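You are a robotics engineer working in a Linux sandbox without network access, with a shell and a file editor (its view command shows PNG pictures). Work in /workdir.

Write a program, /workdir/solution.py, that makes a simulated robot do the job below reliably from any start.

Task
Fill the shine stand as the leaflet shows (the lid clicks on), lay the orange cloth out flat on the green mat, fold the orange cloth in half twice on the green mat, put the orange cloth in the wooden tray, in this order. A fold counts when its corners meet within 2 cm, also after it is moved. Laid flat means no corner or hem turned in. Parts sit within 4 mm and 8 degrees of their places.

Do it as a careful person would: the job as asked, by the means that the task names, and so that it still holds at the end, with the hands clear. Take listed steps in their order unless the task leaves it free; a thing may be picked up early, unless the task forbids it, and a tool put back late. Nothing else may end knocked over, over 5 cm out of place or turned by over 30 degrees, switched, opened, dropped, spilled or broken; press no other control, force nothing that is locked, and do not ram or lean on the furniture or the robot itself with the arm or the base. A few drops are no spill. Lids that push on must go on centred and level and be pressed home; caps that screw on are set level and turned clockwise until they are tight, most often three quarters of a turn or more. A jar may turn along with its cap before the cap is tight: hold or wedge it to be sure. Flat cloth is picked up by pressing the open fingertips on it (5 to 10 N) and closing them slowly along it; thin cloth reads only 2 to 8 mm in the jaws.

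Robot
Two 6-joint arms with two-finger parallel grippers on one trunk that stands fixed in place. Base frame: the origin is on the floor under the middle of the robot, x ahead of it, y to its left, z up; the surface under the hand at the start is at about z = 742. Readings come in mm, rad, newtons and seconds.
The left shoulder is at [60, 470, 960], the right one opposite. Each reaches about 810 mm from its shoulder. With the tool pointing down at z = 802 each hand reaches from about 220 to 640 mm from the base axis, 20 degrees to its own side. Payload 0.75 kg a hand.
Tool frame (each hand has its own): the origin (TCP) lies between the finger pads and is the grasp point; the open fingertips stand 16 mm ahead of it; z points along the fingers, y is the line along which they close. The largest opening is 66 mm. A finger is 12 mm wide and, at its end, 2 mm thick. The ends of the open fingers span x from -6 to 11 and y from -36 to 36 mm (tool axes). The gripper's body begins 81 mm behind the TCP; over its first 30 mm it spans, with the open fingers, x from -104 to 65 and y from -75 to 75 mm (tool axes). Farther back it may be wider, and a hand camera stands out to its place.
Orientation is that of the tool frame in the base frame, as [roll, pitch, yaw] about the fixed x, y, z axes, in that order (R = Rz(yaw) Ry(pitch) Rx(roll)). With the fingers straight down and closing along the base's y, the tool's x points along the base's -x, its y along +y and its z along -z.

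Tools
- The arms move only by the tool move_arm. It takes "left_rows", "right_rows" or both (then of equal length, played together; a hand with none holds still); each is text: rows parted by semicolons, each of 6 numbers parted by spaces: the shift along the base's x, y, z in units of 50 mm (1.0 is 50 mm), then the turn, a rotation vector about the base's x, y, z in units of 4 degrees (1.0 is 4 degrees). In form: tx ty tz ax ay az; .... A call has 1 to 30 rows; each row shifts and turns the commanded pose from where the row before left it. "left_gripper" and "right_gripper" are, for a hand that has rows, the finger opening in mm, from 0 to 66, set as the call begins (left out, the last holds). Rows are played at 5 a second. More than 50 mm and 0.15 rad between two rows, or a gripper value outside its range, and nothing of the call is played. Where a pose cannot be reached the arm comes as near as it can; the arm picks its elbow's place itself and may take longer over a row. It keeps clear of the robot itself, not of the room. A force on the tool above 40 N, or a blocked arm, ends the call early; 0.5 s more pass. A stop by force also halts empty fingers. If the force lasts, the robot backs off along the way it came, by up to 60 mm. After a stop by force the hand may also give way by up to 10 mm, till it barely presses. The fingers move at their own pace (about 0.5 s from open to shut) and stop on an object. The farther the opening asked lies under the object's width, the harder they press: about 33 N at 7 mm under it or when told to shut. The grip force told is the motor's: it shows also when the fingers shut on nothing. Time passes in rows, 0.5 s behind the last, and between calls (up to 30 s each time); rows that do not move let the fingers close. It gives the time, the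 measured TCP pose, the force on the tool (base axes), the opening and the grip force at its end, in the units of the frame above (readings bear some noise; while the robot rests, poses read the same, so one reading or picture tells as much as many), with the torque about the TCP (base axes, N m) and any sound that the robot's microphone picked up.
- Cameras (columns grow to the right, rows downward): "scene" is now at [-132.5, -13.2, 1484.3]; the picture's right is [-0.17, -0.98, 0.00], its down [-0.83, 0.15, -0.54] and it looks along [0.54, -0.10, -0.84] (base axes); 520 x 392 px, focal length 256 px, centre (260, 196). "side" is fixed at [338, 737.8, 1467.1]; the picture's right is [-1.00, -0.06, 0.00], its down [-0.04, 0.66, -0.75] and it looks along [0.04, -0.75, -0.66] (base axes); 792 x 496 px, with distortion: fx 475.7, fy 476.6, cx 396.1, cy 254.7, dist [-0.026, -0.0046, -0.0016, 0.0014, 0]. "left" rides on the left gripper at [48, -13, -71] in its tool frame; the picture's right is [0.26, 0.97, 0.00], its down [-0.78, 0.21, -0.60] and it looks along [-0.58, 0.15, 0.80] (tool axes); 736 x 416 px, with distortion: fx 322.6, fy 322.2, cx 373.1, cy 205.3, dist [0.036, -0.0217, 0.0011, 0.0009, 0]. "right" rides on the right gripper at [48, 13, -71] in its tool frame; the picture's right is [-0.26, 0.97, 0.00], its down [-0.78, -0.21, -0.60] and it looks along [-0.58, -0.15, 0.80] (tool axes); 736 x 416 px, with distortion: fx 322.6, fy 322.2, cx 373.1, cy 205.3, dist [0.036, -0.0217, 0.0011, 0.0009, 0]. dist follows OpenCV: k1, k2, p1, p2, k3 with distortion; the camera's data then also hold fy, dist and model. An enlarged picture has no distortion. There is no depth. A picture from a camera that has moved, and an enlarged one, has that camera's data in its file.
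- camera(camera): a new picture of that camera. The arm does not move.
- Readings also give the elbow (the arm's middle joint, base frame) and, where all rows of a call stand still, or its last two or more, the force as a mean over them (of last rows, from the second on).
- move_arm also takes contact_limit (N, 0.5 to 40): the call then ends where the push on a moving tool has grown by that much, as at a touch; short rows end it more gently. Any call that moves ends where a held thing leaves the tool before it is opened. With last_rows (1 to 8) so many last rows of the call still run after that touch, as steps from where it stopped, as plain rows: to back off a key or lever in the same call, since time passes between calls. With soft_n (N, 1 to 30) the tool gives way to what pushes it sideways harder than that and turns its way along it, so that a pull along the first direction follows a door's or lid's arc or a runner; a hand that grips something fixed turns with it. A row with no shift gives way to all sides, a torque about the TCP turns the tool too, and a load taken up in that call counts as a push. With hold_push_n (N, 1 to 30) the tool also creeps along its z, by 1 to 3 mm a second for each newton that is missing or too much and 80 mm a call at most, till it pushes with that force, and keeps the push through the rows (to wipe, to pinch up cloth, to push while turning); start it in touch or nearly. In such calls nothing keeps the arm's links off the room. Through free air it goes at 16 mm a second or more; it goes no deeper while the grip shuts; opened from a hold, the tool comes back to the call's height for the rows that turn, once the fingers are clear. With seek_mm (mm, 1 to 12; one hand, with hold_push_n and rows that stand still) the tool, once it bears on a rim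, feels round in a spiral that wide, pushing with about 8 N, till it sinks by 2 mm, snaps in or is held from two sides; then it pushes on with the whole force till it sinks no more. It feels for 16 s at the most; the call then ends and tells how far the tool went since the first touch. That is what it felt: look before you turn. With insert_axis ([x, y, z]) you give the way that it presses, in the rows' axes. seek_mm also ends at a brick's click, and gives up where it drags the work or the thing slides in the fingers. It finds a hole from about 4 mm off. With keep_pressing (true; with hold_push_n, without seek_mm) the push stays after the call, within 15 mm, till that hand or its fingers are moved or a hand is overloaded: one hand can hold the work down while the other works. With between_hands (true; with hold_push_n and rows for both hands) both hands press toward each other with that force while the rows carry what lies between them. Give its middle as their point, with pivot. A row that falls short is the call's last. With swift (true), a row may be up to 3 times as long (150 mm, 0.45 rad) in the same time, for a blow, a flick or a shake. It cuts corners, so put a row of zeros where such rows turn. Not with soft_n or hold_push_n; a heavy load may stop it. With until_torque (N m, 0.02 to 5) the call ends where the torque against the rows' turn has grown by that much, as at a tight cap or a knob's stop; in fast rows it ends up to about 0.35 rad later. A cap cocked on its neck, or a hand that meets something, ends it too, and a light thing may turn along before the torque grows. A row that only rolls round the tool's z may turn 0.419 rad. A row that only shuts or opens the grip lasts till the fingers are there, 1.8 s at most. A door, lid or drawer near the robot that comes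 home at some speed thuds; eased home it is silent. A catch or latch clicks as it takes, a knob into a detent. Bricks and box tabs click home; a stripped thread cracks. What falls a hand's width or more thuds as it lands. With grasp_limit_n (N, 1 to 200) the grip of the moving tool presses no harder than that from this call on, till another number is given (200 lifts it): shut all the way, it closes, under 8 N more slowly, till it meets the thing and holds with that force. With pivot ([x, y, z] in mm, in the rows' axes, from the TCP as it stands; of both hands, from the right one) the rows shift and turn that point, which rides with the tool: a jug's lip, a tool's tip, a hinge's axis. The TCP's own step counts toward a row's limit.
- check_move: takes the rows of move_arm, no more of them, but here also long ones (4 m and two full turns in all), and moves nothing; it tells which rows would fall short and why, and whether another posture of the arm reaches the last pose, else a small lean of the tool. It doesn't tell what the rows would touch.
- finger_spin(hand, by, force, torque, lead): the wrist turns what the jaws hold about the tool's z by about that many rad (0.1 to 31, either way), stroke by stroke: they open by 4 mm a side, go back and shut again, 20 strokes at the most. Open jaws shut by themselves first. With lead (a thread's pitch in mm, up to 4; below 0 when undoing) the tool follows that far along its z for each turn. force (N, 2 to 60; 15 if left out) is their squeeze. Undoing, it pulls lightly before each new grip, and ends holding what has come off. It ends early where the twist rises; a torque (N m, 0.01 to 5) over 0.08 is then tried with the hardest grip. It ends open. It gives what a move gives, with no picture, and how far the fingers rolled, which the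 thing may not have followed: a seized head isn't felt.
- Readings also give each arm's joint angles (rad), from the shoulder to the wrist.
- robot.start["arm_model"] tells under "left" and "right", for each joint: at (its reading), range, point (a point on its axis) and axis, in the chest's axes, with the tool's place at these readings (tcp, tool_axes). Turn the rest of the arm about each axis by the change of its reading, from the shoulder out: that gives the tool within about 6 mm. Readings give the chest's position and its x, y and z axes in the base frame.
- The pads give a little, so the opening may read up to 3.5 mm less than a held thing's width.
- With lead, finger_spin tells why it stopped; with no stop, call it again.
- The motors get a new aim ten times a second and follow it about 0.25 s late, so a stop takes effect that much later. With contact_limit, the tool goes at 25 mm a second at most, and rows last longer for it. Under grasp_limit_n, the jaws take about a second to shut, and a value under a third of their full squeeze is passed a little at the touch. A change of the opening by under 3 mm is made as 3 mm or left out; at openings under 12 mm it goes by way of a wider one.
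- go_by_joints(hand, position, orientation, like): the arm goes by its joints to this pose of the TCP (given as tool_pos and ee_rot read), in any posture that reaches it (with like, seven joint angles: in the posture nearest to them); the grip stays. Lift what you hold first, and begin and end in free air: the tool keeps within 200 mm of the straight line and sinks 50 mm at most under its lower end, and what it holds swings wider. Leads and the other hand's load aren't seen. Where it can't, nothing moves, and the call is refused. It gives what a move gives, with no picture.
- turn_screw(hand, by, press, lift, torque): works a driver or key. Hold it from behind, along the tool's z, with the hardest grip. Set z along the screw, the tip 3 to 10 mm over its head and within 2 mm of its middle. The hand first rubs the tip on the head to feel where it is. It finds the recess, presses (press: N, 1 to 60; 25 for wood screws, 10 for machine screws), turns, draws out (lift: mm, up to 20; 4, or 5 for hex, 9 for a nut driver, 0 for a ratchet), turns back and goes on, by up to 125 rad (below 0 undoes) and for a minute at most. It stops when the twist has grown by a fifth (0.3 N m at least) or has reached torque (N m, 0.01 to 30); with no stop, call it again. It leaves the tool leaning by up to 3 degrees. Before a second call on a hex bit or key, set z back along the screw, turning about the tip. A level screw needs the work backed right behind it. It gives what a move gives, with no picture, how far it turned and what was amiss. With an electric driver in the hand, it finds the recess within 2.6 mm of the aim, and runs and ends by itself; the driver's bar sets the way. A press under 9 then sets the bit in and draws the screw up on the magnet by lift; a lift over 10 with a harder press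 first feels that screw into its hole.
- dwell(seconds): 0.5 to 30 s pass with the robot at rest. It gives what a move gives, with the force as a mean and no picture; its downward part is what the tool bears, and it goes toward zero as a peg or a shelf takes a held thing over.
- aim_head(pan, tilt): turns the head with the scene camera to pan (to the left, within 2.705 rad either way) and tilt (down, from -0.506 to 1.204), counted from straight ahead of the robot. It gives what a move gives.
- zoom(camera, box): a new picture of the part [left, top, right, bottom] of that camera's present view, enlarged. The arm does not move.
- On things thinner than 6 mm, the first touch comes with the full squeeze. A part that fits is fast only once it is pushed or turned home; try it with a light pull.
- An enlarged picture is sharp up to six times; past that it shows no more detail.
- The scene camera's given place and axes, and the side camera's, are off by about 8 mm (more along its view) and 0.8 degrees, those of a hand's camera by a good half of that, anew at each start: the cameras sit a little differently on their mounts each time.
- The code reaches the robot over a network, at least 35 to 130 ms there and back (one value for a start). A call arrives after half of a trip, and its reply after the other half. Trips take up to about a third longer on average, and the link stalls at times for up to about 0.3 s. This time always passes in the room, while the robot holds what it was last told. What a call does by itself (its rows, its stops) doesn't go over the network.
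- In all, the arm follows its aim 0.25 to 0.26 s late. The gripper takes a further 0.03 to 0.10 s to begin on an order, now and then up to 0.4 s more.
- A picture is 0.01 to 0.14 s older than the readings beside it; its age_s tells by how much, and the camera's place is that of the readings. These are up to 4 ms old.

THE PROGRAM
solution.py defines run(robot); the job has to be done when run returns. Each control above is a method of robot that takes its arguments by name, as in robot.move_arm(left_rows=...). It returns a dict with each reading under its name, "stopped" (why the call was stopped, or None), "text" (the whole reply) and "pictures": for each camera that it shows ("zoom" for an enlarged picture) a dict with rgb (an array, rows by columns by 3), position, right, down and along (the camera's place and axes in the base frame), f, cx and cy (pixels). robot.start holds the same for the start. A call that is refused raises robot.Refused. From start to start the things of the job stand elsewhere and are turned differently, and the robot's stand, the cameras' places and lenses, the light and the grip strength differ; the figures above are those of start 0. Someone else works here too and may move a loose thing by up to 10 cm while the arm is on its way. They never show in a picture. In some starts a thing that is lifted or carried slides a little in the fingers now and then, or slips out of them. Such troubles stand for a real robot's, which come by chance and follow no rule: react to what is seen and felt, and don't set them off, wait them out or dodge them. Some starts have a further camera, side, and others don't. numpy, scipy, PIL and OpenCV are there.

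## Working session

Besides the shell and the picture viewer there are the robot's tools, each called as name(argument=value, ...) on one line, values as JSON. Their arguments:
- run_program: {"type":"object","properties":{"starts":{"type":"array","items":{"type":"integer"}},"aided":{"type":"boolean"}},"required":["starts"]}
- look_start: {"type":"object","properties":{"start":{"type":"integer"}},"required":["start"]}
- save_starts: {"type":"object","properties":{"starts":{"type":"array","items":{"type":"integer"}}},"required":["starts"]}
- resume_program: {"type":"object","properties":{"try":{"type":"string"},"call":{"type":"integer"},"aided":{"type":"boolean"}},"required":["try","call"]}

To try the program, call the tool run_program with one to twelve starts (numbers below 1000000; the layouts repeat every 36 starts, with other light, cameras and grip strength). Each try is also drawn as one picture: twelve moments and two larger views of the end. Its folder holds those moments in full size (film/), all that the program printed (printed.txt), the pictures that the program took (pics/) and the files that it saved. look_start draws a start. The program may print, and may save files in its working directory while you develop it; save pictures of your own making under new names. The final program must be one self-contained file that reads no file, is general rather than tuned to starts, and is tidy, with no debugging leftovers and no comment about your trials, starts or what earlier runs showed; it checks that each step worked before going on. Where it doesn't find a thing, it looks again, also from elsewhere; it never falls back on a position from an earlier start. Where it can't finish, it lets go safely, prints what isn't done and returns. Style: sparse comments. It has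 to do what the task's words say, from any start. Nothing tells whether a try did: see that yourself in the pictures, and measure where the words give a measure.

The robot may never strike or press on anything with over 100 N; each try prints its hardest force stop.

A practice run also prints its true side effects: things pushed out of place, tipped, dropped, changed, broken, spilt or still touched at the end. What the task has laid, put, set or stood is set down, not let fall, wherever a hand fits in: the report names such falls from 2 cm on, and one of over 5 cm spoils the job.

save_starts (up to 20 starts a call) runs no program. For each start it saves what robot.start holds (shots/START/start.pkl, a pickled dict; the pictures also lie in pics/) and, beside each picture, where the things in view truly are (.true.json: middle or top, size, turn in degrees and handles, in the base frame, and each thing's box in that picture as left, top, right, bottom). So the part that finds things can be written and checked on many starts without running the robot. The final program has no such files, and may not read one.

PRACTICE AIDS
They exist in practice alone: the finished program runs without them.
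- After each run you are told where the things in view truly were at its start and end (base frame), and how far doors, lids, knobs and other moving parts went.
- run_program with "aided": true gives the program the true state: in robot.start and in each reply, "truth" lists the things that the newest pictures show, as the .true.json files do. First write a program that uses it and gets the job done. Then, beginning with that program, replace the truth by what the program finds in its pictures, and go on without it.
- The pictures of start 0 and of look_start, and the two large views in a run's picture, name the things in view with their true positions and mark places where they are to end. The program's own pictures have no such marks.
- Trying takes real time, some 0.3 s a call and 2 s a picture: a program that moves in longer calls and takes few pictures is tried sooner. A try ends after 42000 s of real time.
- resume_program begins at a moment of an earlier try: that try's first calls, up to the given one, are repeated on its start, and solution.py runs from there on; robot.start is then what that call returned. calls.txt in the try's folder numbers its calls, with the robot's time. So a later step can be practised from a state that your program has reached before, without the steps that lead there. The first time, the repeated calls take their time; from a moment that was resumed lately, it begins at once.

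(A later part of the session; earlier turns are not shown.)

```bash
cd /workdir; cat src/fill.py
```

```text
from devlib import *
from calib import *
from things import *
from clear import *

# ---------------------------------------------------------------- filling the stand

POCKET_FLOOR, HOLDER_TOP, HOLDER_DEPTH, LID_SEAT = 8.0, 28.0, 24.0, 21.0
PAD = np.array([2.5, 0.0, 10.0])
GRIP_TILTS = [0, 8, -8, 16, -16, 22, -22, 28, -28, 34, -34, 40, -40, 48, 56]  # degrees off the part's axis
FALLEN_TILTS = [-48, -56, 64, -64, 72, -72, 80, -80, 88]
BRUSH_ROLLS = [15, 22, 29]  # degrees about its length from which the brush drops onto its bristles
DETOURS = sorted(((lift, aside) for lift in range(0, 160, 8) for aside in (0, 50, -50, 100, -100)),
                 key=lambda way: way[0] + abs(way[1]) / 4)
ROBOT_BASE = Solid(Pose([-120, 0, 0]), (300, 700), 0, 870)
TABLE = Solid(Pose([0, 0, 0]), (2000, 2000), 0, TABLE_Z - 4)
DOUBT = []  # DEV


def by_faces(grip):
    """Whether the fingers close on a part's top and bottom."""
    return abs(grip.R[2, 1]) > 0.5


class Part:
    """A loose part: where the fingertips take it, and its seat and the rim round that on the stand.

    leans are the degrees from upright at which it may be set down on the table to drop onto a face."""

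    def __init__(self, kind, width, tip_z, spot, seat_z, rim_z, leans, foot=TABLE_Z):
        self.kind, self.width, self.tip_z, self.foot = kind, width, tip_z, foot
        self.seat, self.depth, self.leans = at_height(spot, seat_z), rim_z - seat_z, leans
        self.rise, self.middle = kind.height - tip_z + 14, kind.height / 2 * UP
        self.pose = self.doubted = self.stood = self.seen_in = None
        self.pieces = kind.pieces  # those that it is known by where it is now
        self.turns = np.radians(np.arange(-180, 180, 180 if kind.period else 15))
        half = kind.half + kind.radius
        self.points = (block(np.r_[-half, 0], np.r_[half, kind.height], 10) if kind.period
                       else lathe((kind.radius, 0), (kind.radius, kind.height))[::3])

    @property
    def tilt(self):
        return np.arccos(np.clip(self.pose.R[2, 2], -1, 1))

    @property
    def fallen(self):
        return self.tilt > 0.3

    @property
    def solid(self):
        if self.fallen:
            top = self.pose.apply(self.points)[:, 2].max()
            return post(self.pose.apply(self.middle), norm(self.points - self.middle).max(), top)
        return Solid(self.pose, self.kind.half, self.kind.radius, self.pose.p[2] + self.kind.height)

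    def shell(self, pose):
        return pose.apply(self.middle + (self.points - self.middle) * 1.2)

    def hand(self, room):
        return hand_points(min(66, self.width + room))

    def attitudes(self, axis):
        """The ways in which it may have come to lie, if it looks longest along axis."""
        if self.kind.period:
            return [rot_z(heading(axis)) @ rot([roll, 0, 0]) for roll in (0, 0.6, -0.6, 1.5, -1.5, np.pi)]
        if self.kind.height > self.width:
            return [np.eye(3)] + [rot_z(heading(way)) @ rot_y(np.pi / 2) for way in (axis, -axis)]
        return [rot(tilt * way) for tilt, count in ((0, 1), (0.6, 6), (1.5, 10), (np.pi, 1))
                for way in circle(np.zeros(3), 1, count)[0]]

    def resting(self, axes):
        """Its pose with those axes, its middle over the origin and its lowest point level with that."""
        return Pose(at_height(-axes @ self.middle, -(self.points @ axes[2]).min()), axes)

    def grip(self, yaw, tilt, shift):
        """The tool's pose in the part's frame."""
        axes = rot_z(yaw) @ rot_y(-tilt) @ TOOL_DOWN
        height = self.tip_z + 6 * np.cos(tilt) + 6 * abs(np.sin(tilt))
        return Pose(height * UP + shift * towards(yaw) - axes @ PAD, axes)

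    def stray_grips(self):
        """All grips from above as it lies; a brush on its side is taken by its back and its bristles."""
        low = self.pose.apply(self.points)[:, 2].min()
        waists = [Pose((self.tip_z + 6) * UP)] + [Pose(self.middle, rot([np.pi / 2, 0, 0]))] * bool(self.kind.period)
        for waist, yaw, tilt in product(waists, self.turns, np.radians(np.arange(-180, 180, 6))):
            tool = self.pose @ waist @ Pose([0, 0, 0], rot_z(yaw) @ rot_y(tilt) @ TOOL_DOWN) @ Pose(-PAD)
            if tool.R[2, 2] < -0.55 and abs(tool.R[2, 1]) < 0.5:
                sunk = low + 2 + 6 * abs(tool.R[2, 0]) - tool.apply(FINGERTIP)[2]
                yield self.pose.inverse() @ tool.shifted(max(sunk, 0) * UP)


class Filling:
    def __init__(self, rig, mat):
        self.rig, self.mat, self.arm = rig, mat, rig.left
        self.tin = Part(TIN, 52, 13, TIN_POCKET, POCKET_FLOOR, STAND_TOP, [0, 15, 30, 42, 90, 180])
        self.lid = Part(LID, 54, 2, TIN_POCKET, POCKET_FLOOR + LID_SEAT, POCKET_FLOOR + TIN.height,
                        [0, 30, 45, 55, 65, 71, 180])
        self.brush = Part(BRUSH, 34, 15, SLOT, POCKET_FLOOR, STAND_TOP, [0, 25, 45, 55, 65, 180])
        self.bottle = Part(BOTTLE, 31, 28, BOTTLE_POCKET, POCKET_FLOOR, STAND_TOP, [0, 90])
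        self.dauber = Part(DAUBER, 24, 82, BUSH, POCKET_FLOOR, BUSH_TOP, [85], TABLE_Z + HOLDER_TOP - HOLDER_DEPTH)
        self.parts = [self.tin, self.lid, self.brush, self.bottle, self.dauber]
        self.middle = mat.apply([-40, 340, 0])
        self.stand, self.fixed = None, [ROBOT_BASE]

    def solids(self, but=None):
        return self.fixed + [part.solid for part in self.parts if part is not but and part.pose]

    def close_views(self, point):
        views = [look_from_hand(self.rig, self.arm, point, turn) for turn in (-0.9, 0.4)]
        self.rig.park(self.arm)
        return views

    def head_view(self, point, radius):
        view = self.rig.head_view(point, radius)
        hide_arm(view, self.arm)
        return view

    def outlooks(self):
        """Views of the stand's surroundings, each with the half sides of what to search in it."""
        yield self.head_view(self.middle + 20 * UP, 330), (260, 280)
        yield self.head_view(self.middle + 20 * UP, 450), (330, 400)
        for shift in ((-90, -70, 0), (-90, 80, 0), (70, 80, 0), (70, -70, 0)):
            view = look_from_hand(self.rig, self.arm, self.middle + shift, distance=260)
            self.rig.park(self.arm)
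            yield view, (330, 400)

    def locate(self, part, view, half):
        """Finds a loose part on the table or on top of the stand."""
        pose, support = part.kind.search(view, self.middle, half, part.foot)
        if pose:
            top = view.project(pose.p + part.kind.height * UP)
            raised = view.on_level(top, TABLE_Z + STAND_TOP + part.kind.height)
            if box_distance(self.stand.local(raised), STAND.half, 0) < 0:
                pose, support = part.kind.search(view, raised, (90, 90), TABLE_Z + STAND_TOP)
        log('   ', part.kind.name, round(support, 2), end='')  # DEV
        if support > part.kind.enough:
            part.pose, part.stood, part.seen_in, part.pieces = pose, pose, view, part.kind.pieces
        return support > part.kind.enough

    def locate_leaning(self, overview):
        """Finds the dauber by its head where it leans in its holder or in the bush, perhaps stuck halfway."""
        part, head = self.dauber, DAUBER.pieces[:1]
        for foot, depth in (part.stood, HOLDER_DEPTH), (self.goal(part), part.depth):
            views = self.close_views(foot.p + DAUBER.height * UP) + [overview]
            starts = [(depth, np.zeros(3))] + [(depth / 2, lean) for lean in circle(np.zeros(3), 0.15, 6)[0]]
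            pose, support = max((fit_pose(views, head, foot @ Pose(depth * UP, rot(lean)) @ Pose(-sunk * UP),
                                          [0, 0, 5, 0.1, 0.1, 0], (14, 9, 6, 3, 1.5), Pose(sunk * UP))
                                 for sunk, lean in starts), key=lambda fit: fit[1])
            log('  leaning', depth, round(support, 2), foot.twist_to(pose) * S6, ptruth(self.rig, self.mat, part.kind, pose))  # DEV
            keep('leaning', views, foot, pose)  # DEV
            if support > 0.6:
                part.pose, part.pieces = pose, head
                return True
        return False

    def locate_ajar(self, overview):
        """Finds the lid where it lies on the tin, perhaps cocked or off its middle."""
        part, seat = self.lid, self.goal(self.lid)
        views = self.close_views(seat.p + LID.height * UP) + [overview]
        starts = [3 * UP] + list(circle(part.depth * UP, 9, 6)[0])
        pose, support = max((fit_pose(views, LID.pieces, seat.shifted(shift), [4, 4, 3, 0.1, 0.1, 0],
                                      (9, 6, 3, 1.5, 0.8), Pose(part.middle)) for shift in starts),
                            key=lambda fit: fit[1])
        log('  ajar', round(support, 2), seat.twist_to(pose) * S6, ptruth(self.rig, self.mat, part.kind, pose))  # DEV
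        keep('ajar', views, seat, pose)  # DEV
        if support > 0.6:
            part.pose, part.pieces = pose, LID.pieces
        return support > 0.6

    def changes(self, part, overview, others):
        """Where the picture has changed since the part was seen standing."""
        after = covered(overview, others)
        # The dauber's shaft is as pale as the table.
        if part is self.dauber:
            hide(after, part.shell(part.stood))
        else:
            after.hidden |= bare(overview)
        return changed_spots(part.seen_in, after, level_grid(self.middle, (330, 400), TABLE_Z + 15))

    def locate_fallen(self, part, overview, found):
        """Finds a part however it lies, where it was found or else where the picture has changed."""
        body, middle = part.kind.body, part.middle
        others = [other.shell(other.pose) for other in self.parts if other.pose and other is not part]
        spots = part.pose.apply(part.points) if found else self.changes(part, overview, others)
        if len(spots) < 100 and not found:
            return False
        centre = spots.mean(0)
        axis = np.linalg.svd(spots - centre, full_matrices=False)[2][0]
        along = (spots - centre) @ axis
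        pixel = overview.project(centre + axis * (along.min() + along.max()) / 2)
        views = [covered(view, others) for view in self.close_views(centre) + [overview]]
        fits = []
        for axes, floor in product(part.attitudes(axis), TABLE_Z + np.array([0, 9, 18, 28])):
            start = Pose(overview.on_level(pixel, floor + part.resting(axes).apply(middle)[2]), axes) @ Pose(-middle)
            pose, support = fit_pose(views, body, start, [5, 5, 5, 0.15, 0.15, 0.15 * bool(part.kind.period)],
                                     (14, 9, 6, 3, 1.5), Pose(middle))
            fits.append(((support - 0.4) * sum(len(silhouette(view, pose, body)[0]) for view in views), support, pose))
        _, support, pose = max(fits, key=lambda fit: fit[0])
        self.fits = fits  # DEV
        log('  fallen', len(spots), round(support, 2), pose.apply(middle), pose.R[:, 2], ptruth(self.rig, self.mat, part.kind, pose))  # DEV
        keep('fallen', views, part.seen_in, pose)  # DEV
        if support > 0.56:
            part.pose, part.pieces = pose, body
            if part.tilt < 0.1:
                part.pose = Pose(pose.apply(middle) - middle, rot_z(pose.yaw))
        return support > 0.56

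    def survey(self, first, doubtful=False):
        """Looks for the parts from first on, and closely at that one if it is missing or in doubt."""
        for count, (view, half) in enumerate(self.outlooks()):
            found = [self.locate(part, view, half) for part in self.parts[self.parts.index(first):]][0]
            log()  # DEV
            if count == 0 and first.stood and (doubtful or not found):
                found |= ((first is self.dauber and self.locate_leaning(view))
                          or (first is self.lid and self.locate_ajar(view)) or self.locate_fallen(first, view, found))
            if found:
                return
            keep('lost', view)  # DEV
        raise Trouble("the %s was not found" % first.kind.name)

    def find_stand(self):
        for view, half in self.outlooks():
            self.stand, support = STAND.search(view, self.middle, half)
            if support > STAND.enough:
                break
        else:
            raise Trouble("the shine stand was not found")
        plate = find_plate(view, self.middle, (300, 400))
        self.survey(self.dauber)
        pose, support = STAND.refine(self.close_views(self.stand.p + STAND_TOP * UP), self.stand)
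        log('stand', round(support, 2), self.mat.local(self.stand.p), self.mat.local(pose.p), round((pose.yaw - self.mat.yaw) * 57, 2))  # DEV
        if support > STAND.enough:
            self.stand = pose
        self.fixed += [Solid(self.stand, STAND.half, 0, TABLE_Z + STAND_TOP),
                       post(self.stand.apply(at_height(BUSH, 0)), 12, TABLE_Z + BUSH_TOP),
                       Solid(Pose(self.dauber.pose.p, self.mat.R), (20, 20), 0, TABLE_Z + HOLDER_TOP + 2)]
        if plate:
            self.fixed += [Solid(*plate, 1, TABLE_Z + 9), Solid(plate[0], plate[1] - 15, 0, TABLE_Z + 28)]

    def goal(self, part):
        if part is self.lid:
            return Pose(self.tin.pose.p + LID_SEAT * UP)
        return self.stand @ Pose(part.seat, rot_z(np.pi / 2))

    def plan(self, part):
        """A grip and the part's pose in its seat, or None; a slot that is too far otherwise is entered leaning."""
        goal = self.goal(part)
        for lean in (0, 0.2, 0.28) if part is self.brush else (0,):
            planned = self.roomiest(part, Pose(goal.p + 14 * lean * UP, rot_y(-lean) @ goal.R))
            if planned:
                log('lean', lean)  # DEV
                return planned

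    def merit(self, tool, points, solids, least=-np.inf):
        """How much room the hand has at that pose, less the strain on the arm."""
        arm = self.arm
        if not (arm.can_take(tool) and arm.can_take(tool.shifted(45 * UP))):
            return -np.inf
        q, room = arm.joints_for(tool), min(clearance(tool, solids, points), 12)
        return room - 0.5 * q[5] ** 2 - 2 * q[3] ** 2 - 25 * max(0, q[1] - 0.85) if room > least else -np.inf

    def roomiest(self, part, goal):
        """The grip and the turn of the goal that leave the hand most room; None if there are none."""
        solids, turns = self.solids(part) + [TABLE] * int(part.fallen), part.turns
        wide, narrow = part.hand(14), part.hand(8)
        best, least = (-np.inf,), -2 if part.fallen else -np.inf
        for shift in (0, 12, -12) if part.kind.period else (0,):
            for tilt in np.radians(GRIP_TILTS + FALLEN_TILTS * int(part.fallen)):
                grips = [part.grip(turn, tilt, shift) for turn in turns]
                taking = np.array([self.merit(part.pose @ grip, wide, solids, least) for grip in grips])
                setting = np.array([self.merit(goal @ grip, narrow, solids[:1] + solids[2:], least) for grip in grips])
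                score = (min(taking.max(), setting.max()) + 0.2 * (taking.max() + setting.max())
                         - 8 * abs(tilt) - 0.05 * abs(shift))
                if score > best[0]:
                    best = score, grips[taking.argmax()], turns[setting.argmax()] - turns[taking.argmax()]
                    chosen = np.round([score, taking.max(), setting.max(), shift, tilt * 57.3])  # DEV
        if len(best) == 1:
            return None
        log('plan', part.kind.name, chosen)  # DEV
        return best[1], goal.turned(best[2])

    def free_spots(self, solids):
        grid = level_grid(self.mat.apply([-55, 365, 0]), (145, 115), TABLE_Z)[::5, ::5]
        room = np.min([solid.distance(grid.reshape(-1, 3)) for solid in solids], 0).reshape(grid.shape[:2])
        return grid[(room == ndimage.maximum_filter(room, 5)) & (room > 35)]

    def plan_righting(self, part):
        """A grip, and a pose on a free spot of the table from which the part drops nearer to upright."""
        solids, wide, narrow, options = self.solids(part), part.hand(14), part.hand(10), {}
        for grip in part.stray_grips() if part.fallen else ():
            taking = self.merit(part.pose @ grip, wide, solids, -2)
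            if taking == -np.inf or clearance(part.pose @ grip, [TABLE], wide) < 4:
                continue
            axis, leans = (towards(0), BRUSH_ROLLS) if by_faces(grip) else (grip.R[:, 1], part.leans)
            for lean in np.radians(np.r_[leans, np.negative(leans)]):
                rest = part.resting(rot(lean * axis))
                gap = max(2, 1 - (rest @ grip).apply(narrow)[:, 2].min())
                score, alike = taking - 18 * abs(lean) - 0.6 * gap, (abs(lean), *np.round((rest @ grip).R[2], 1))
                if gap < 29 and score > options.get(alike, [-np.inf])[0]:
                    options[alike] = score, grip, rest.shifted(gap * UP)
        places = [Pose(spot, rot_z(yaw)) for spot in self.free_spots(solids) for yaw in np.arange(16) * np.pi / 8]
        best = (-np.inf,)
        for score, grip, rest in sorted(options.values(), key=lambda option: -option[0])[:40]:
            for goal in (place @ rest for place in places if score + 27 > best[0]):
                room = clearance(goal, solids, part.points)
                setting = self.merit(goal @ grip, narrow, solids, 0) + min(room, 60) / 4
                setting -= norm(self.arm.joints_for(goal @ grip) - self.arm.joints_for(part.pose @ grip))
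                if room > 4 and score + setting > best[0]:
                    best = score + setting, grip, goal
                    chosen = np.round([score, setting, goal.p[0], goal.p[1], np.degrees(np.arccos(goal.R[2, 2])), goal.apply(part.points)[:, 2].min() - TABLE_Z]), np.round((part.pose @ grip).R[2], 2) * 10, np.round((goal @ grip).R[2], 2) * 10  # DEV
        if len(best) == 1:
            raise Trouble("the %s is out of reach" % part.kind.name)
        log('righting', part.kind.name, len(options), len(places) // 16, *chosen)  # DEV
        return best[1:]

    def turned_clear(self, part, goal, grip):
        """The goal, turned where a changed grip would leave the hand too little room at it."""
        beside = [solid for solid in self.solids(part) if not solid.covers(goal.p)]
        hand, turns = part.hand(8), sorted(part.turns, key=abs)
        merits = [min(self.merit(goal.turned(turn) @ grip, hand, beside), 3) - 3 * abs(turn) for turn in turns]
        if np.argmax(merits): log('  TURNED', turns[np.argmax(merits)], merits[0], max(merits))  # DEV
        return goal.turned(turns[np.argmax(merits)])

    def travel(self, goal, points, solids, **options):
        """Goes to goal by a low way on which points, in the tool's frame, pass over or beside everything."""
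        arm = self.arm
        for lift, aside in (way for way in DETOURS if self.holding and "grip" not in options or not way[1]):
            height = max(arm.aim.p[2], goal.p[2]) + lift
            way = [arm.eased(Pose(at_height(pose.p, height), pose.R), 10) for pose in (arm.aim, goal)]
            if aside:
                halfway = arm.line(*way, 40)[19]
                way.insert(1, halfway.shifted(aside * np.cross(unit(way[1].p - way[0].p), UP)))
            if (not aside or arm.can_take(way[1])) and all(
                    clearance(pose, solids, points) > 9 for ends in zip(way, way[1:]) for pose in arm.line(*ends, 24)):
                break
        if self.holding and "grip" not in options: log('  way', lift, aside)  # DEV
        return self.rig.move({arm: way + [goal]}, step=30, rest=3, **options)

    def withdraw(self, rise):
        arm = self.arm
        top = at_height(arm.aim.p, max(arm.aim.p[2] + rise + 10, TABLE_Z + 160))
        way = [arm.eased(arm.aim.shifted(rise * UP), 6), arm.easy_tool(top, arm.aim.yaw), arm.home]
        if not self.rig.move({arm: way}, free=False):
            self.rig.move({arm: [arm.easy_tool(top, arm.aim.yaw), arm.home]})

    @property
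    def holding(self):
        return self.arm.opening > 5

    def take(self, part, grip):
        """Grips the part; returns where the tool has come to be on it, or None."""
        rig, arm = self.rig, self.arm
        expected, opening = part.pose, min(66, part.width + 14)
        if not self.travel((expected @ grip).shifted(part.rise * UP), hand_points(66), self.solids(), grip=66):
            return None
        view = hand_view(rig, arm)
        turn = 0.03 if part.kind.period else 0
        pose, support = fit_pose([view], part.pieces, expected, [1, 1, 1, 0, 0, turn])
        log('  near', round(support, 2), pose.p - expected.p, ptruth(rig, self.mat, part.kind, pose))  # DEV
        keep(part.kind.name + ' near', view, pose)  # DEV
        if support > 0.45 and norm(expected.twist_to(pose) * [1, 1, 1, 0, 0, 60]) < 5:
            part.pose = pose
        else:
            # It has been moved, unless it is found in the same place again.
            again = part.doubted is not None and norm(part.doubted - expected.p) < 3
            part.doubted = expected.p
            if not again:
                return None
        tool = part.pose @ grip
        rig.move({arm: [tool.shifted((part.rise - 8) * UP)]}, grip=opening)
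        rig.settle({arm: tool.shifted((part.rise - 9) * UP)}, 1.5, 2)
        if rig.move({arm: [tool]}, step=8, rest=1) and arm.pose.p[2] < tool.p[2] + 4:
            rig.move({arm: [tool]}, grip=0, grasp_limit_n=25, free=False)
            st(rig, '  shut', arm)  # DEV
            if abs(arm.opening - (part.kind.height if by_faces(grip) else part.width)) < 5:
                grip = part.pose.inverse() @ arm.pose
                return grip.shifted(-grip.R[:, 1] * ((grip.p - by_faces(grip) * part.middle) @ grip.R[:, 1]))
            rig.move({arm: [tool]}, grip=opening, free=False)
        return None

    def set_aside(self, part, grip, goal):
        rig, arm = self.rig, self.arm
        points = np.r_[hand_points(part.width), grip.local(part.points)]
        rig.move({arm: [arm.aim.shifted(20 * UP)]}, step=8, free=False)
        for tool in (pose @ grip for pose in (goal, goal, part.pose) if self.holding):
            if self.travel(tool.shifted(16 * UP), points, self.solids(part) + [TABLE]):
                rig.settle({arm: tool.shifted(12 * UP)}, 1.5, 2)
                rig.move({arm: [tool]}, step=4, rest=1, free=False)
                break
        st(rig, '  aside', arm); peek(rig, goal.p, 110)  # DEV
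        rig.move({arm: [arm.aim]}, grip=min(66, part.width + 10), rest=2, free=False)
        rig.move({arm: [arm.aim.shifted(-30 * arm.aim.R[:, 2])]}, step=8, free=False)

    def in_hand(self, part, grip):
        """Where the tool is on the held part, as the hand and the head see it."""
        arm = self.arm
        if arm.opening < part.width - 5:
            # It has slid down and hangs by its narrow top.
            grip = grip.shifted((part.kind.height - 8 - grip.apply(PAD)[2]) * UP)
        held = arm.pose @ grip.inverse()
        views = [hand_view(self.rig, arm), self.head_view(held.apply(part.middle), 140)]
        pieces = part.kind.body if part is self.dauber else part.pieces
        spread = [3, 0.5, 2, 0 if part is self.brush else 0.005, 0.06, 0.005]
        pose, support = max((fit_pose(views, pieces, held, spread, reaches, grip @ Pose(PAD))
                             for reaches in ((3, 1.5, 0.8), (6, 3, 1.5, 0.8), (14, 9, 6, 3, 1.5, 0.8))),
                            key=lambda fit: fit[1])
        slip = arm.pose.inverse() @ pose @ grip; log('  in hand', round(support, 2), slip.apply(PAD) - PAD, np.degrees(rotvec(slip.R)), ptruth(self.rig, self.mat, part.kind, pose))  # DEV
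        keep(part.kind.name + ' held', views, arm.pose, grip, slip)  # DEV
        return pose.inverse() @ arm.pose if support > 0.3 else grip

    def insert(self, tool, depth):
        """Lowers the held part by depth past a rim, stirring where it catches."""
        rig, arm = self.rig, self.arm
        tool = tool.shifted(-0.8 * towards(arm.outward(tool.p)))
        rig.move({arm: [tool.shifted((depth + 4) * UP)]}, step=5, rest=1)
        rig.settle({arm: tool.shifted((depth + 3) * UP)}, 1.0, 2)
        height, radii = depth, [3.5, 2.5, 2.5, 1.5]
        ways = np.r_[circle(np.zeros(3), 1, 12)[0], np.zeros((1, 3))]
        for _ in range(10):
            level = height - 4.5 if height > max(depth - 7, 4.5) else min(height - 7, -1.5)
            rig.move({arm: [tool.shifted(level * UP)]}, step=2.5, rest=1, free=False)
            before, height = height, arm.pose.p[2] - tool.p[2]
            caught = height > min(before - 1, depth - 2.5)
            st(rig, '  down %.1f' % height, arm)  # DEV
            if height < (3.5 if caught else 2.5) or (caught and not radii) or not self.holding:
                break
            if caught:
                radius = radii.pop()
                rig.play({arm: [arm.straining(tool.shifted(height * UP + radius * way), 2.5 * way - 4.5 * UP)
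                                for way in ways]}, free=False)
                height = arm.pose.p[2] - tool.p[2]
                st(rig, '  stir', arm)  # DEV
                arm.aim_anew()
        return height < 3.5 and self.holding

    def carry(self, part, grip, goal, depth):
        """Brings the held part into a seat of that depth; returns the last grip and whether it sank home."""
        rig, arm = self.rig, self.arm
        rig.move({arm: [arm.aim.shifted((36 if part is self.dauber else 12) * UP)]}, step=8, free=False)
        for _ in range(5):
            points = np.r_[hand_points(part.width), grip.local(part.points)]
            if self.holding:
                goal = self.turned_clear(part, goal, grip)
                self.travel((goal @ grip).shifted((depth + 12) * UP), points, self.solids(part))
            if not self.holding:
                break
            planned, grip = grip, self.in_hand(part, grip)
            if norm(planned.twist_to(grip)[3:]) < 0.1 and self.insert(goal @ grip, depth):
                return grip, True
            peek(rig, goal.p + 25 * UP, 90)  # DEV
        return grip, False

    def press_lid(self, snaps):
        """Presses on the lid with the shut fingertips until it clicks."""
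        rig, arm = self.rig, self.arm
        top = self.lid.pose.p + LID.height * UP
        tool = arm.easy_tool(top, arm.outward(top))
        tool = tool.shifted(-tool.R @ FINGERTIP)
        rig.move({arm: [tool.shifted(12 * UP)]}, grip=0, rest=3)
        rig.move({arm: [tool.shifted(1.5 * UP)]}, step=3, free=False)
        for force in (8, 16, 23, 29, 34, 38):
            if not rig.move({arm: [arm.aim]}, rows=3, rest=1, push=-force * UP) or rig.snaps > snaps:
                break
        st(rig, '  pressed %d' % force, arm)  # DEV
        rig.move({arm: [tool.shifted(3 * UP), tool.shifted(25 * UP)]}, rows=3, free=False)
        rig.move({arm: [arm.aim]}, grip=66, rest=2, free=False)

    def sits(self, part, goal, views):
        """Whether the pictures show the part in its seat."""
        if part is self.dauber:
            pose, support = fit_pose(views, DAUBER.pieces[:1], goal, [0, 0, 1.5, 0.05, 0.05, 0], (9, 5, 3, 1.5))
        else:
            turns = [0, 0.02, 0.02] if part is self.brush else [0.02, 0.02, 0]
            pose, support = fit_pose(views, part.kind.pieces, goal, [1.5, 1.5, 1.5] + turns)
        middle = part.middle
        log('  placed', round(support, 2), pose.apply(middle) - goal.apply(middle), goal.twist_to(pose)[3:] * 57, ptruth(self.rig, self.mat, part.kind, goal))  # DEV
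        keep(part.kind.name + ' placed', views, pose)  # DEV
        part.pose = Pose(at_height(pose.apply(middle), goal.p[2]), goal.R)
        return (support > 0.3 and norm(pose.apply(middle) - goal.apply(middle)) < 5
                and norm(goal.twist_to(pose)[3:]) < 0.07)

    def checked(self, part, view):
        """Whether the part is in its seat; in doubt it is looked at from two more sides."""
        goal = self.goal(part)
        overview = self.head_view(goal.p + 30 * UP, 140)
        if self.sits(part, goal, [view, overview]):
            if DOUBT: log('  DOUBT', self.sits(part, goal, self.close_views(goal.p + part.kind.height * UP) + [overview]))  # DEV
            return True
        return self.sits(part, goal, self.close_views(goal.p + part.kind.height * UP) + [overview])

    def put(self, part, again):
        """One attempt to set the part in its seat, or else to right it; tells whether it sits there now."""
        rig, arm = self.rig, self.arm
        self.survey(part, again)
        planned = self.plan(part)
        grip, goal = planned or self.plan_righting(part)
        grip, snaps = self.take(part, grip), rig.snaps
        if grip and not planned:
            self.set_aside(part, grip, goal)
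        if not (grip and planned):
            self.withdraw(part.rise + 20 * part.fallen)
            return False
        grip, home = self.carry(part, grip, goal, part.depth)
        if self.holding and not home:
            back = part.stood if part.fallen else part.pose
            self.carry(part, grip, back, HOLDER_DEPTH if part is self.dauber else 3)
        if self.holding:
            rig.move({arm: [arm.pose]}, rows=2, push=-2 * UP)
            rig.move({arm: [arm.aim]}, grip=min(66, part.width + 10), free=False)
        rig.move({arm: [arm.eased(arm.aim.shifted(part.rise * UP), 6)]}, step=12, rest=3, free=False)
        if home and part is self.lid:
            part.pose = goal
            self.press_lid(snaps)
            home = rig.snaps > snaps
        view = hand_view(rig, arm)
        self.withdraw(20)
        return home and self.checked(part, view)

    def fill(self):
        self.find_stand()
        for part in self.parts:
            if not any(self.put(part, attempt > 0) for attempt in range(8)):
                raise Trouble("the %s could not be set in its place" % part.kind.name)
        log('ALL FILLED'); snap(self.rig, 'stand', self.stand.p + 30 * UP, 200); checkpoint(self.rig, self.mat, 'filled')  # DEV
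```

```bash
cd /workdir; sed -n 300,335p src/cloth.py; cat runs/150_start968/log.txt | tail -40; ls runs/150_start968; tail -30 runs/150_start968/calls.txt | cut -c1-200; cat dev/full.py
```

```text
        slant = shape.slant()
        frame = hem_frame(*ends) @ (Pose([-2.3, -9.7, 0], rot_z(0.034)) if slant > 0 else Pose([-4, 1, 0]))
        hem.carry(frame, (120, 108), (79, 76, 17), (50, 44, 35), step=18)
        hem.release(frame)
        shape = self.see(place.apply([60, 0, 0]), 210, 4)
        gaps = np.subtract([corner.p for corner in shape.extremes()[:2]], ends) @ frame.R
        log('gaps', slant, I(gaps[:, :2]))  # DEV
        self.overhang = np.clip(2.5 - gaps[1, 0], -2.5, 14)
        if max(norm(gaps).max() - 28, -16 - gaps[int(slant > 0), 0]) > self.leeway or not shape.is_folded_once():
            note(self, 'bad1', shape, self.mat)  # DEV
            raise Mishap("the corners of the first fold do not meet")
        return shape

    def swing(self, shape, start, goal):
        """Slides the folded cloth from pose to pose under two fingertips; its hems are on their -y side."""
        rig = self.rig
        # Far from its shoulder, the left wrist would straighten out.
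        nearer = np.interp(norm((self.crosswise.p - self.left.shoulder)[:2]), [775, 805], [7, 29])

        def on(part):
            frame = start.moved(part * start.twist_to(goal))
            reach, (x, y, _) = np.abs(frame.R) @ HALF_FOLDED, frame.p
            if part:
                frame = Pose([max(x, 295 + reach[0]), min(y, self.mat.p[1] + 222 - reach[1]), MAT_Z], frame.R)
            return {arm: touching(arm, frame.apply(spot), frame.yaw + np.pi / 4)
                    for arm, spot in zip(rig.arms, ((-122, nearer, 3), (97, 2, 3)))}

        go(rig, raised(on(0), 120), grip=0)
        self.press(shape, on(0), 6)
        drag(rig, [on(part) for part in np.linspace(0, 1, 25)[1:]], 6)
        turned = self.see(goal.p, 230, 3)
        box, sides = turned.box()
        if sides.argmax() != np.abs(goal.R[:, 0]).argmax() or abs(box.yaw) > 0.25:
            raise Mishap("the cloth did not turn")
        return turned

  shut 44 l -0.4 -1.2 0.2 F-3 1 5 o51.2
  way 8 0
  in hand 1.0 [ 0.2  0.3 -0.6] [ 0.   0.1 -0. ] TRUE 0.2 -0.2 0.5 t1
  down 6.2 52 l 0.7 0.7 0.7 F1 0 2 o51.2
  down 1.1 53 l -0.5 0.8 -0.6 F-1 0 1 o51.2
  placed 0.86 [-1.   1.1 -0.5] [-0.   0.1  0. ] TRUE -1.1 0.5 -0.5 t0
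    tin lid 0.81    brush 0.97    bottle 0.99    dauber 0.69
plan tin lid [ 6. 10.  5.  0. 16.]
lean 0
  near 0.87 [ 0.7  0.6 -0.8] TRUE -0.6 -0.3 0.8 t0
  shut 66 l 1.4 -0.2 0.6 F-2 0 1 o52.8
  way 0 -50
  in hand 0.73 [-1.6  0.3  0.4] [-0.1  0.1  0. ] TRUE -1.6 -0.5 1.2 t0
  down 5.1 73 l 0.8 -0.8 1.6 F-1 0 2 o52.8
  down 0.7 74 l 1.0 -0.4 0.1 F2 -2 2 o52.8
TEXT 80 heard: snap
  pressed 8 80 l -0.6 2.1 -0.3 F0 0 11 o0.0
  placed 0.83 [ 0.  -0.3 -0.1] [0.5 0.1 0. ] TRUE -0.1 -0.6 0.0 t0
    brush 0.96    bottle 0.99    dauber 0.69
plan brush [-12.  10.  -9.   0.  22.]
lean 0.2
  near 0.0 [0. 0. 0.] TRUE -8.3 -50.1 0.0 t0
    brush 0.88    bottle 0.98    dauber 0.7
  fallen 240 0.96 [456.4 158.5 754.6] [0. 0. 1.] TRUE -0.1 -0.3 0.4 t0
plan brush [-12.   9. -10.   0. -16.]
lean 0.2
  near 0.95 [-1.8  1.   1.5] TRUE 1.8 -1.3 -1.1 t0
  shut 100 l -0.8 0.9 -2.0 F0 2 4 o34.2
  way 24 0
  in hand 0.82 [-2.8  0.2  1.4] [-0.   1.1  0.3] TRUE -0.7 -1.0 1.3 t10
  down 7.6 108 l 1.4 1.0 2.1 F-6 2 3 o34.2
  stir 109 l 4.1 0.4 7.3 F11 -4 -2 o33.9
  down 3.2 110 l 1.4 1.0 1.8 F3 -1 4 o33.9
  down 3.0 111 l 1.6 0.9 6.8 F2 0 10 o33.9
  placed 0.8 [-1.2  0.5  5. ] [ 4.8 -0.  -0.2] TRUE -1.1 0.6 5.0 t6
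  placed 0.81 [-0.   0.9  3.4] [ 6.4 -0.1  0.4] TRUE -1.1 0.6 5.0 t6
    brush 0.98    bottle 1.0    dauber 0.67
  fallen 240 0.88 [659.7 194.6 767.4] [-0.  -0.1  1. ] TRUE -0.0 -0.5 0.6 t6
TROUBLE the brush is out of reach
END parts 236.2 corners 354.9 [-35,18,1] calls 130
calls.txt
film
film.png
k01 wax tin near.pkl
k02 wax tin held.pkl
k03 wax tin placed.pkl
k04 tin lid near.pkl
k05 tin lid held.pkl
k06 tin lid placed.pkl
k07 brush near.pkl
k08 fallen.pkl
k09 brush near.pkl
k10 brush held.pkl
k11 brush placed.pkl
k12 brush placed.pkl
k13 fallen.pkl
log.txt
pics
printed.txt
solution.py
103 148.2 s camera
104 148.3 s zoom
105 149.6 s move_arm
106 150.5 s move_arm
107 151.5 s move_arm
108 152.8 s move_arm
109 156.0 s move_arm
110 157.2 s move_arm
111 158.5 s move_arm
112 159.5 s move_arm
113 160.8 s move_arm
114 162.5 s move_arm
115 162.6 s camera
116 166.4 s move_arm
117 166.4 s zoom
118 170.0 s move_arm
119 170.1 s camera
120 173.4 s move_arm
121 173.5 s camera
122 176.4 s move_arm
123 176.6 s zoom
124 180.5 s move_arm
125 180.5 s camera
126 183.9 s move_arm
127 184.0 s camera
128 186.9 s move_arm
129 189.8 s move_arm
130 189.8 s camera
131 192.6 s aim_head
132 195.5 s move_arm
import sys; sys.path.insert(0,'/workdir/src')
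import main
from devlib import *
V={}
def run(robot):
    made=[]; R=main.Rig
    def rig_(r): made.append(R(r)); return made[-1]
    main.Rig=rig_
    main.P.update(V.get(main.start_no(),{})); main.run(robot)
    rig=made[0]; rig.robot.camera(camera='scene'); t=rig.robot.truth
    goals={'small wax tin':(0.5,375,20),'white lotion bottle':(0.5,280,41),'red shine brush':(60.5,350,21),'dauber':(61,259,59),'blue tin lid':(0.5,375,32)}
    c=np.array(t['orange cloth']['own_corners'])
    log('END parts %.1f'%max(norm(np.array(t[n]['centre'])-TM[0]-g) for n,g in goals.items()),'corners %.1f'%norm(c[:,None]-c[None]).max(),I(c.mean(0)-TM[0]),'calls',len(rig.robot.calls))
    away(rig)
```

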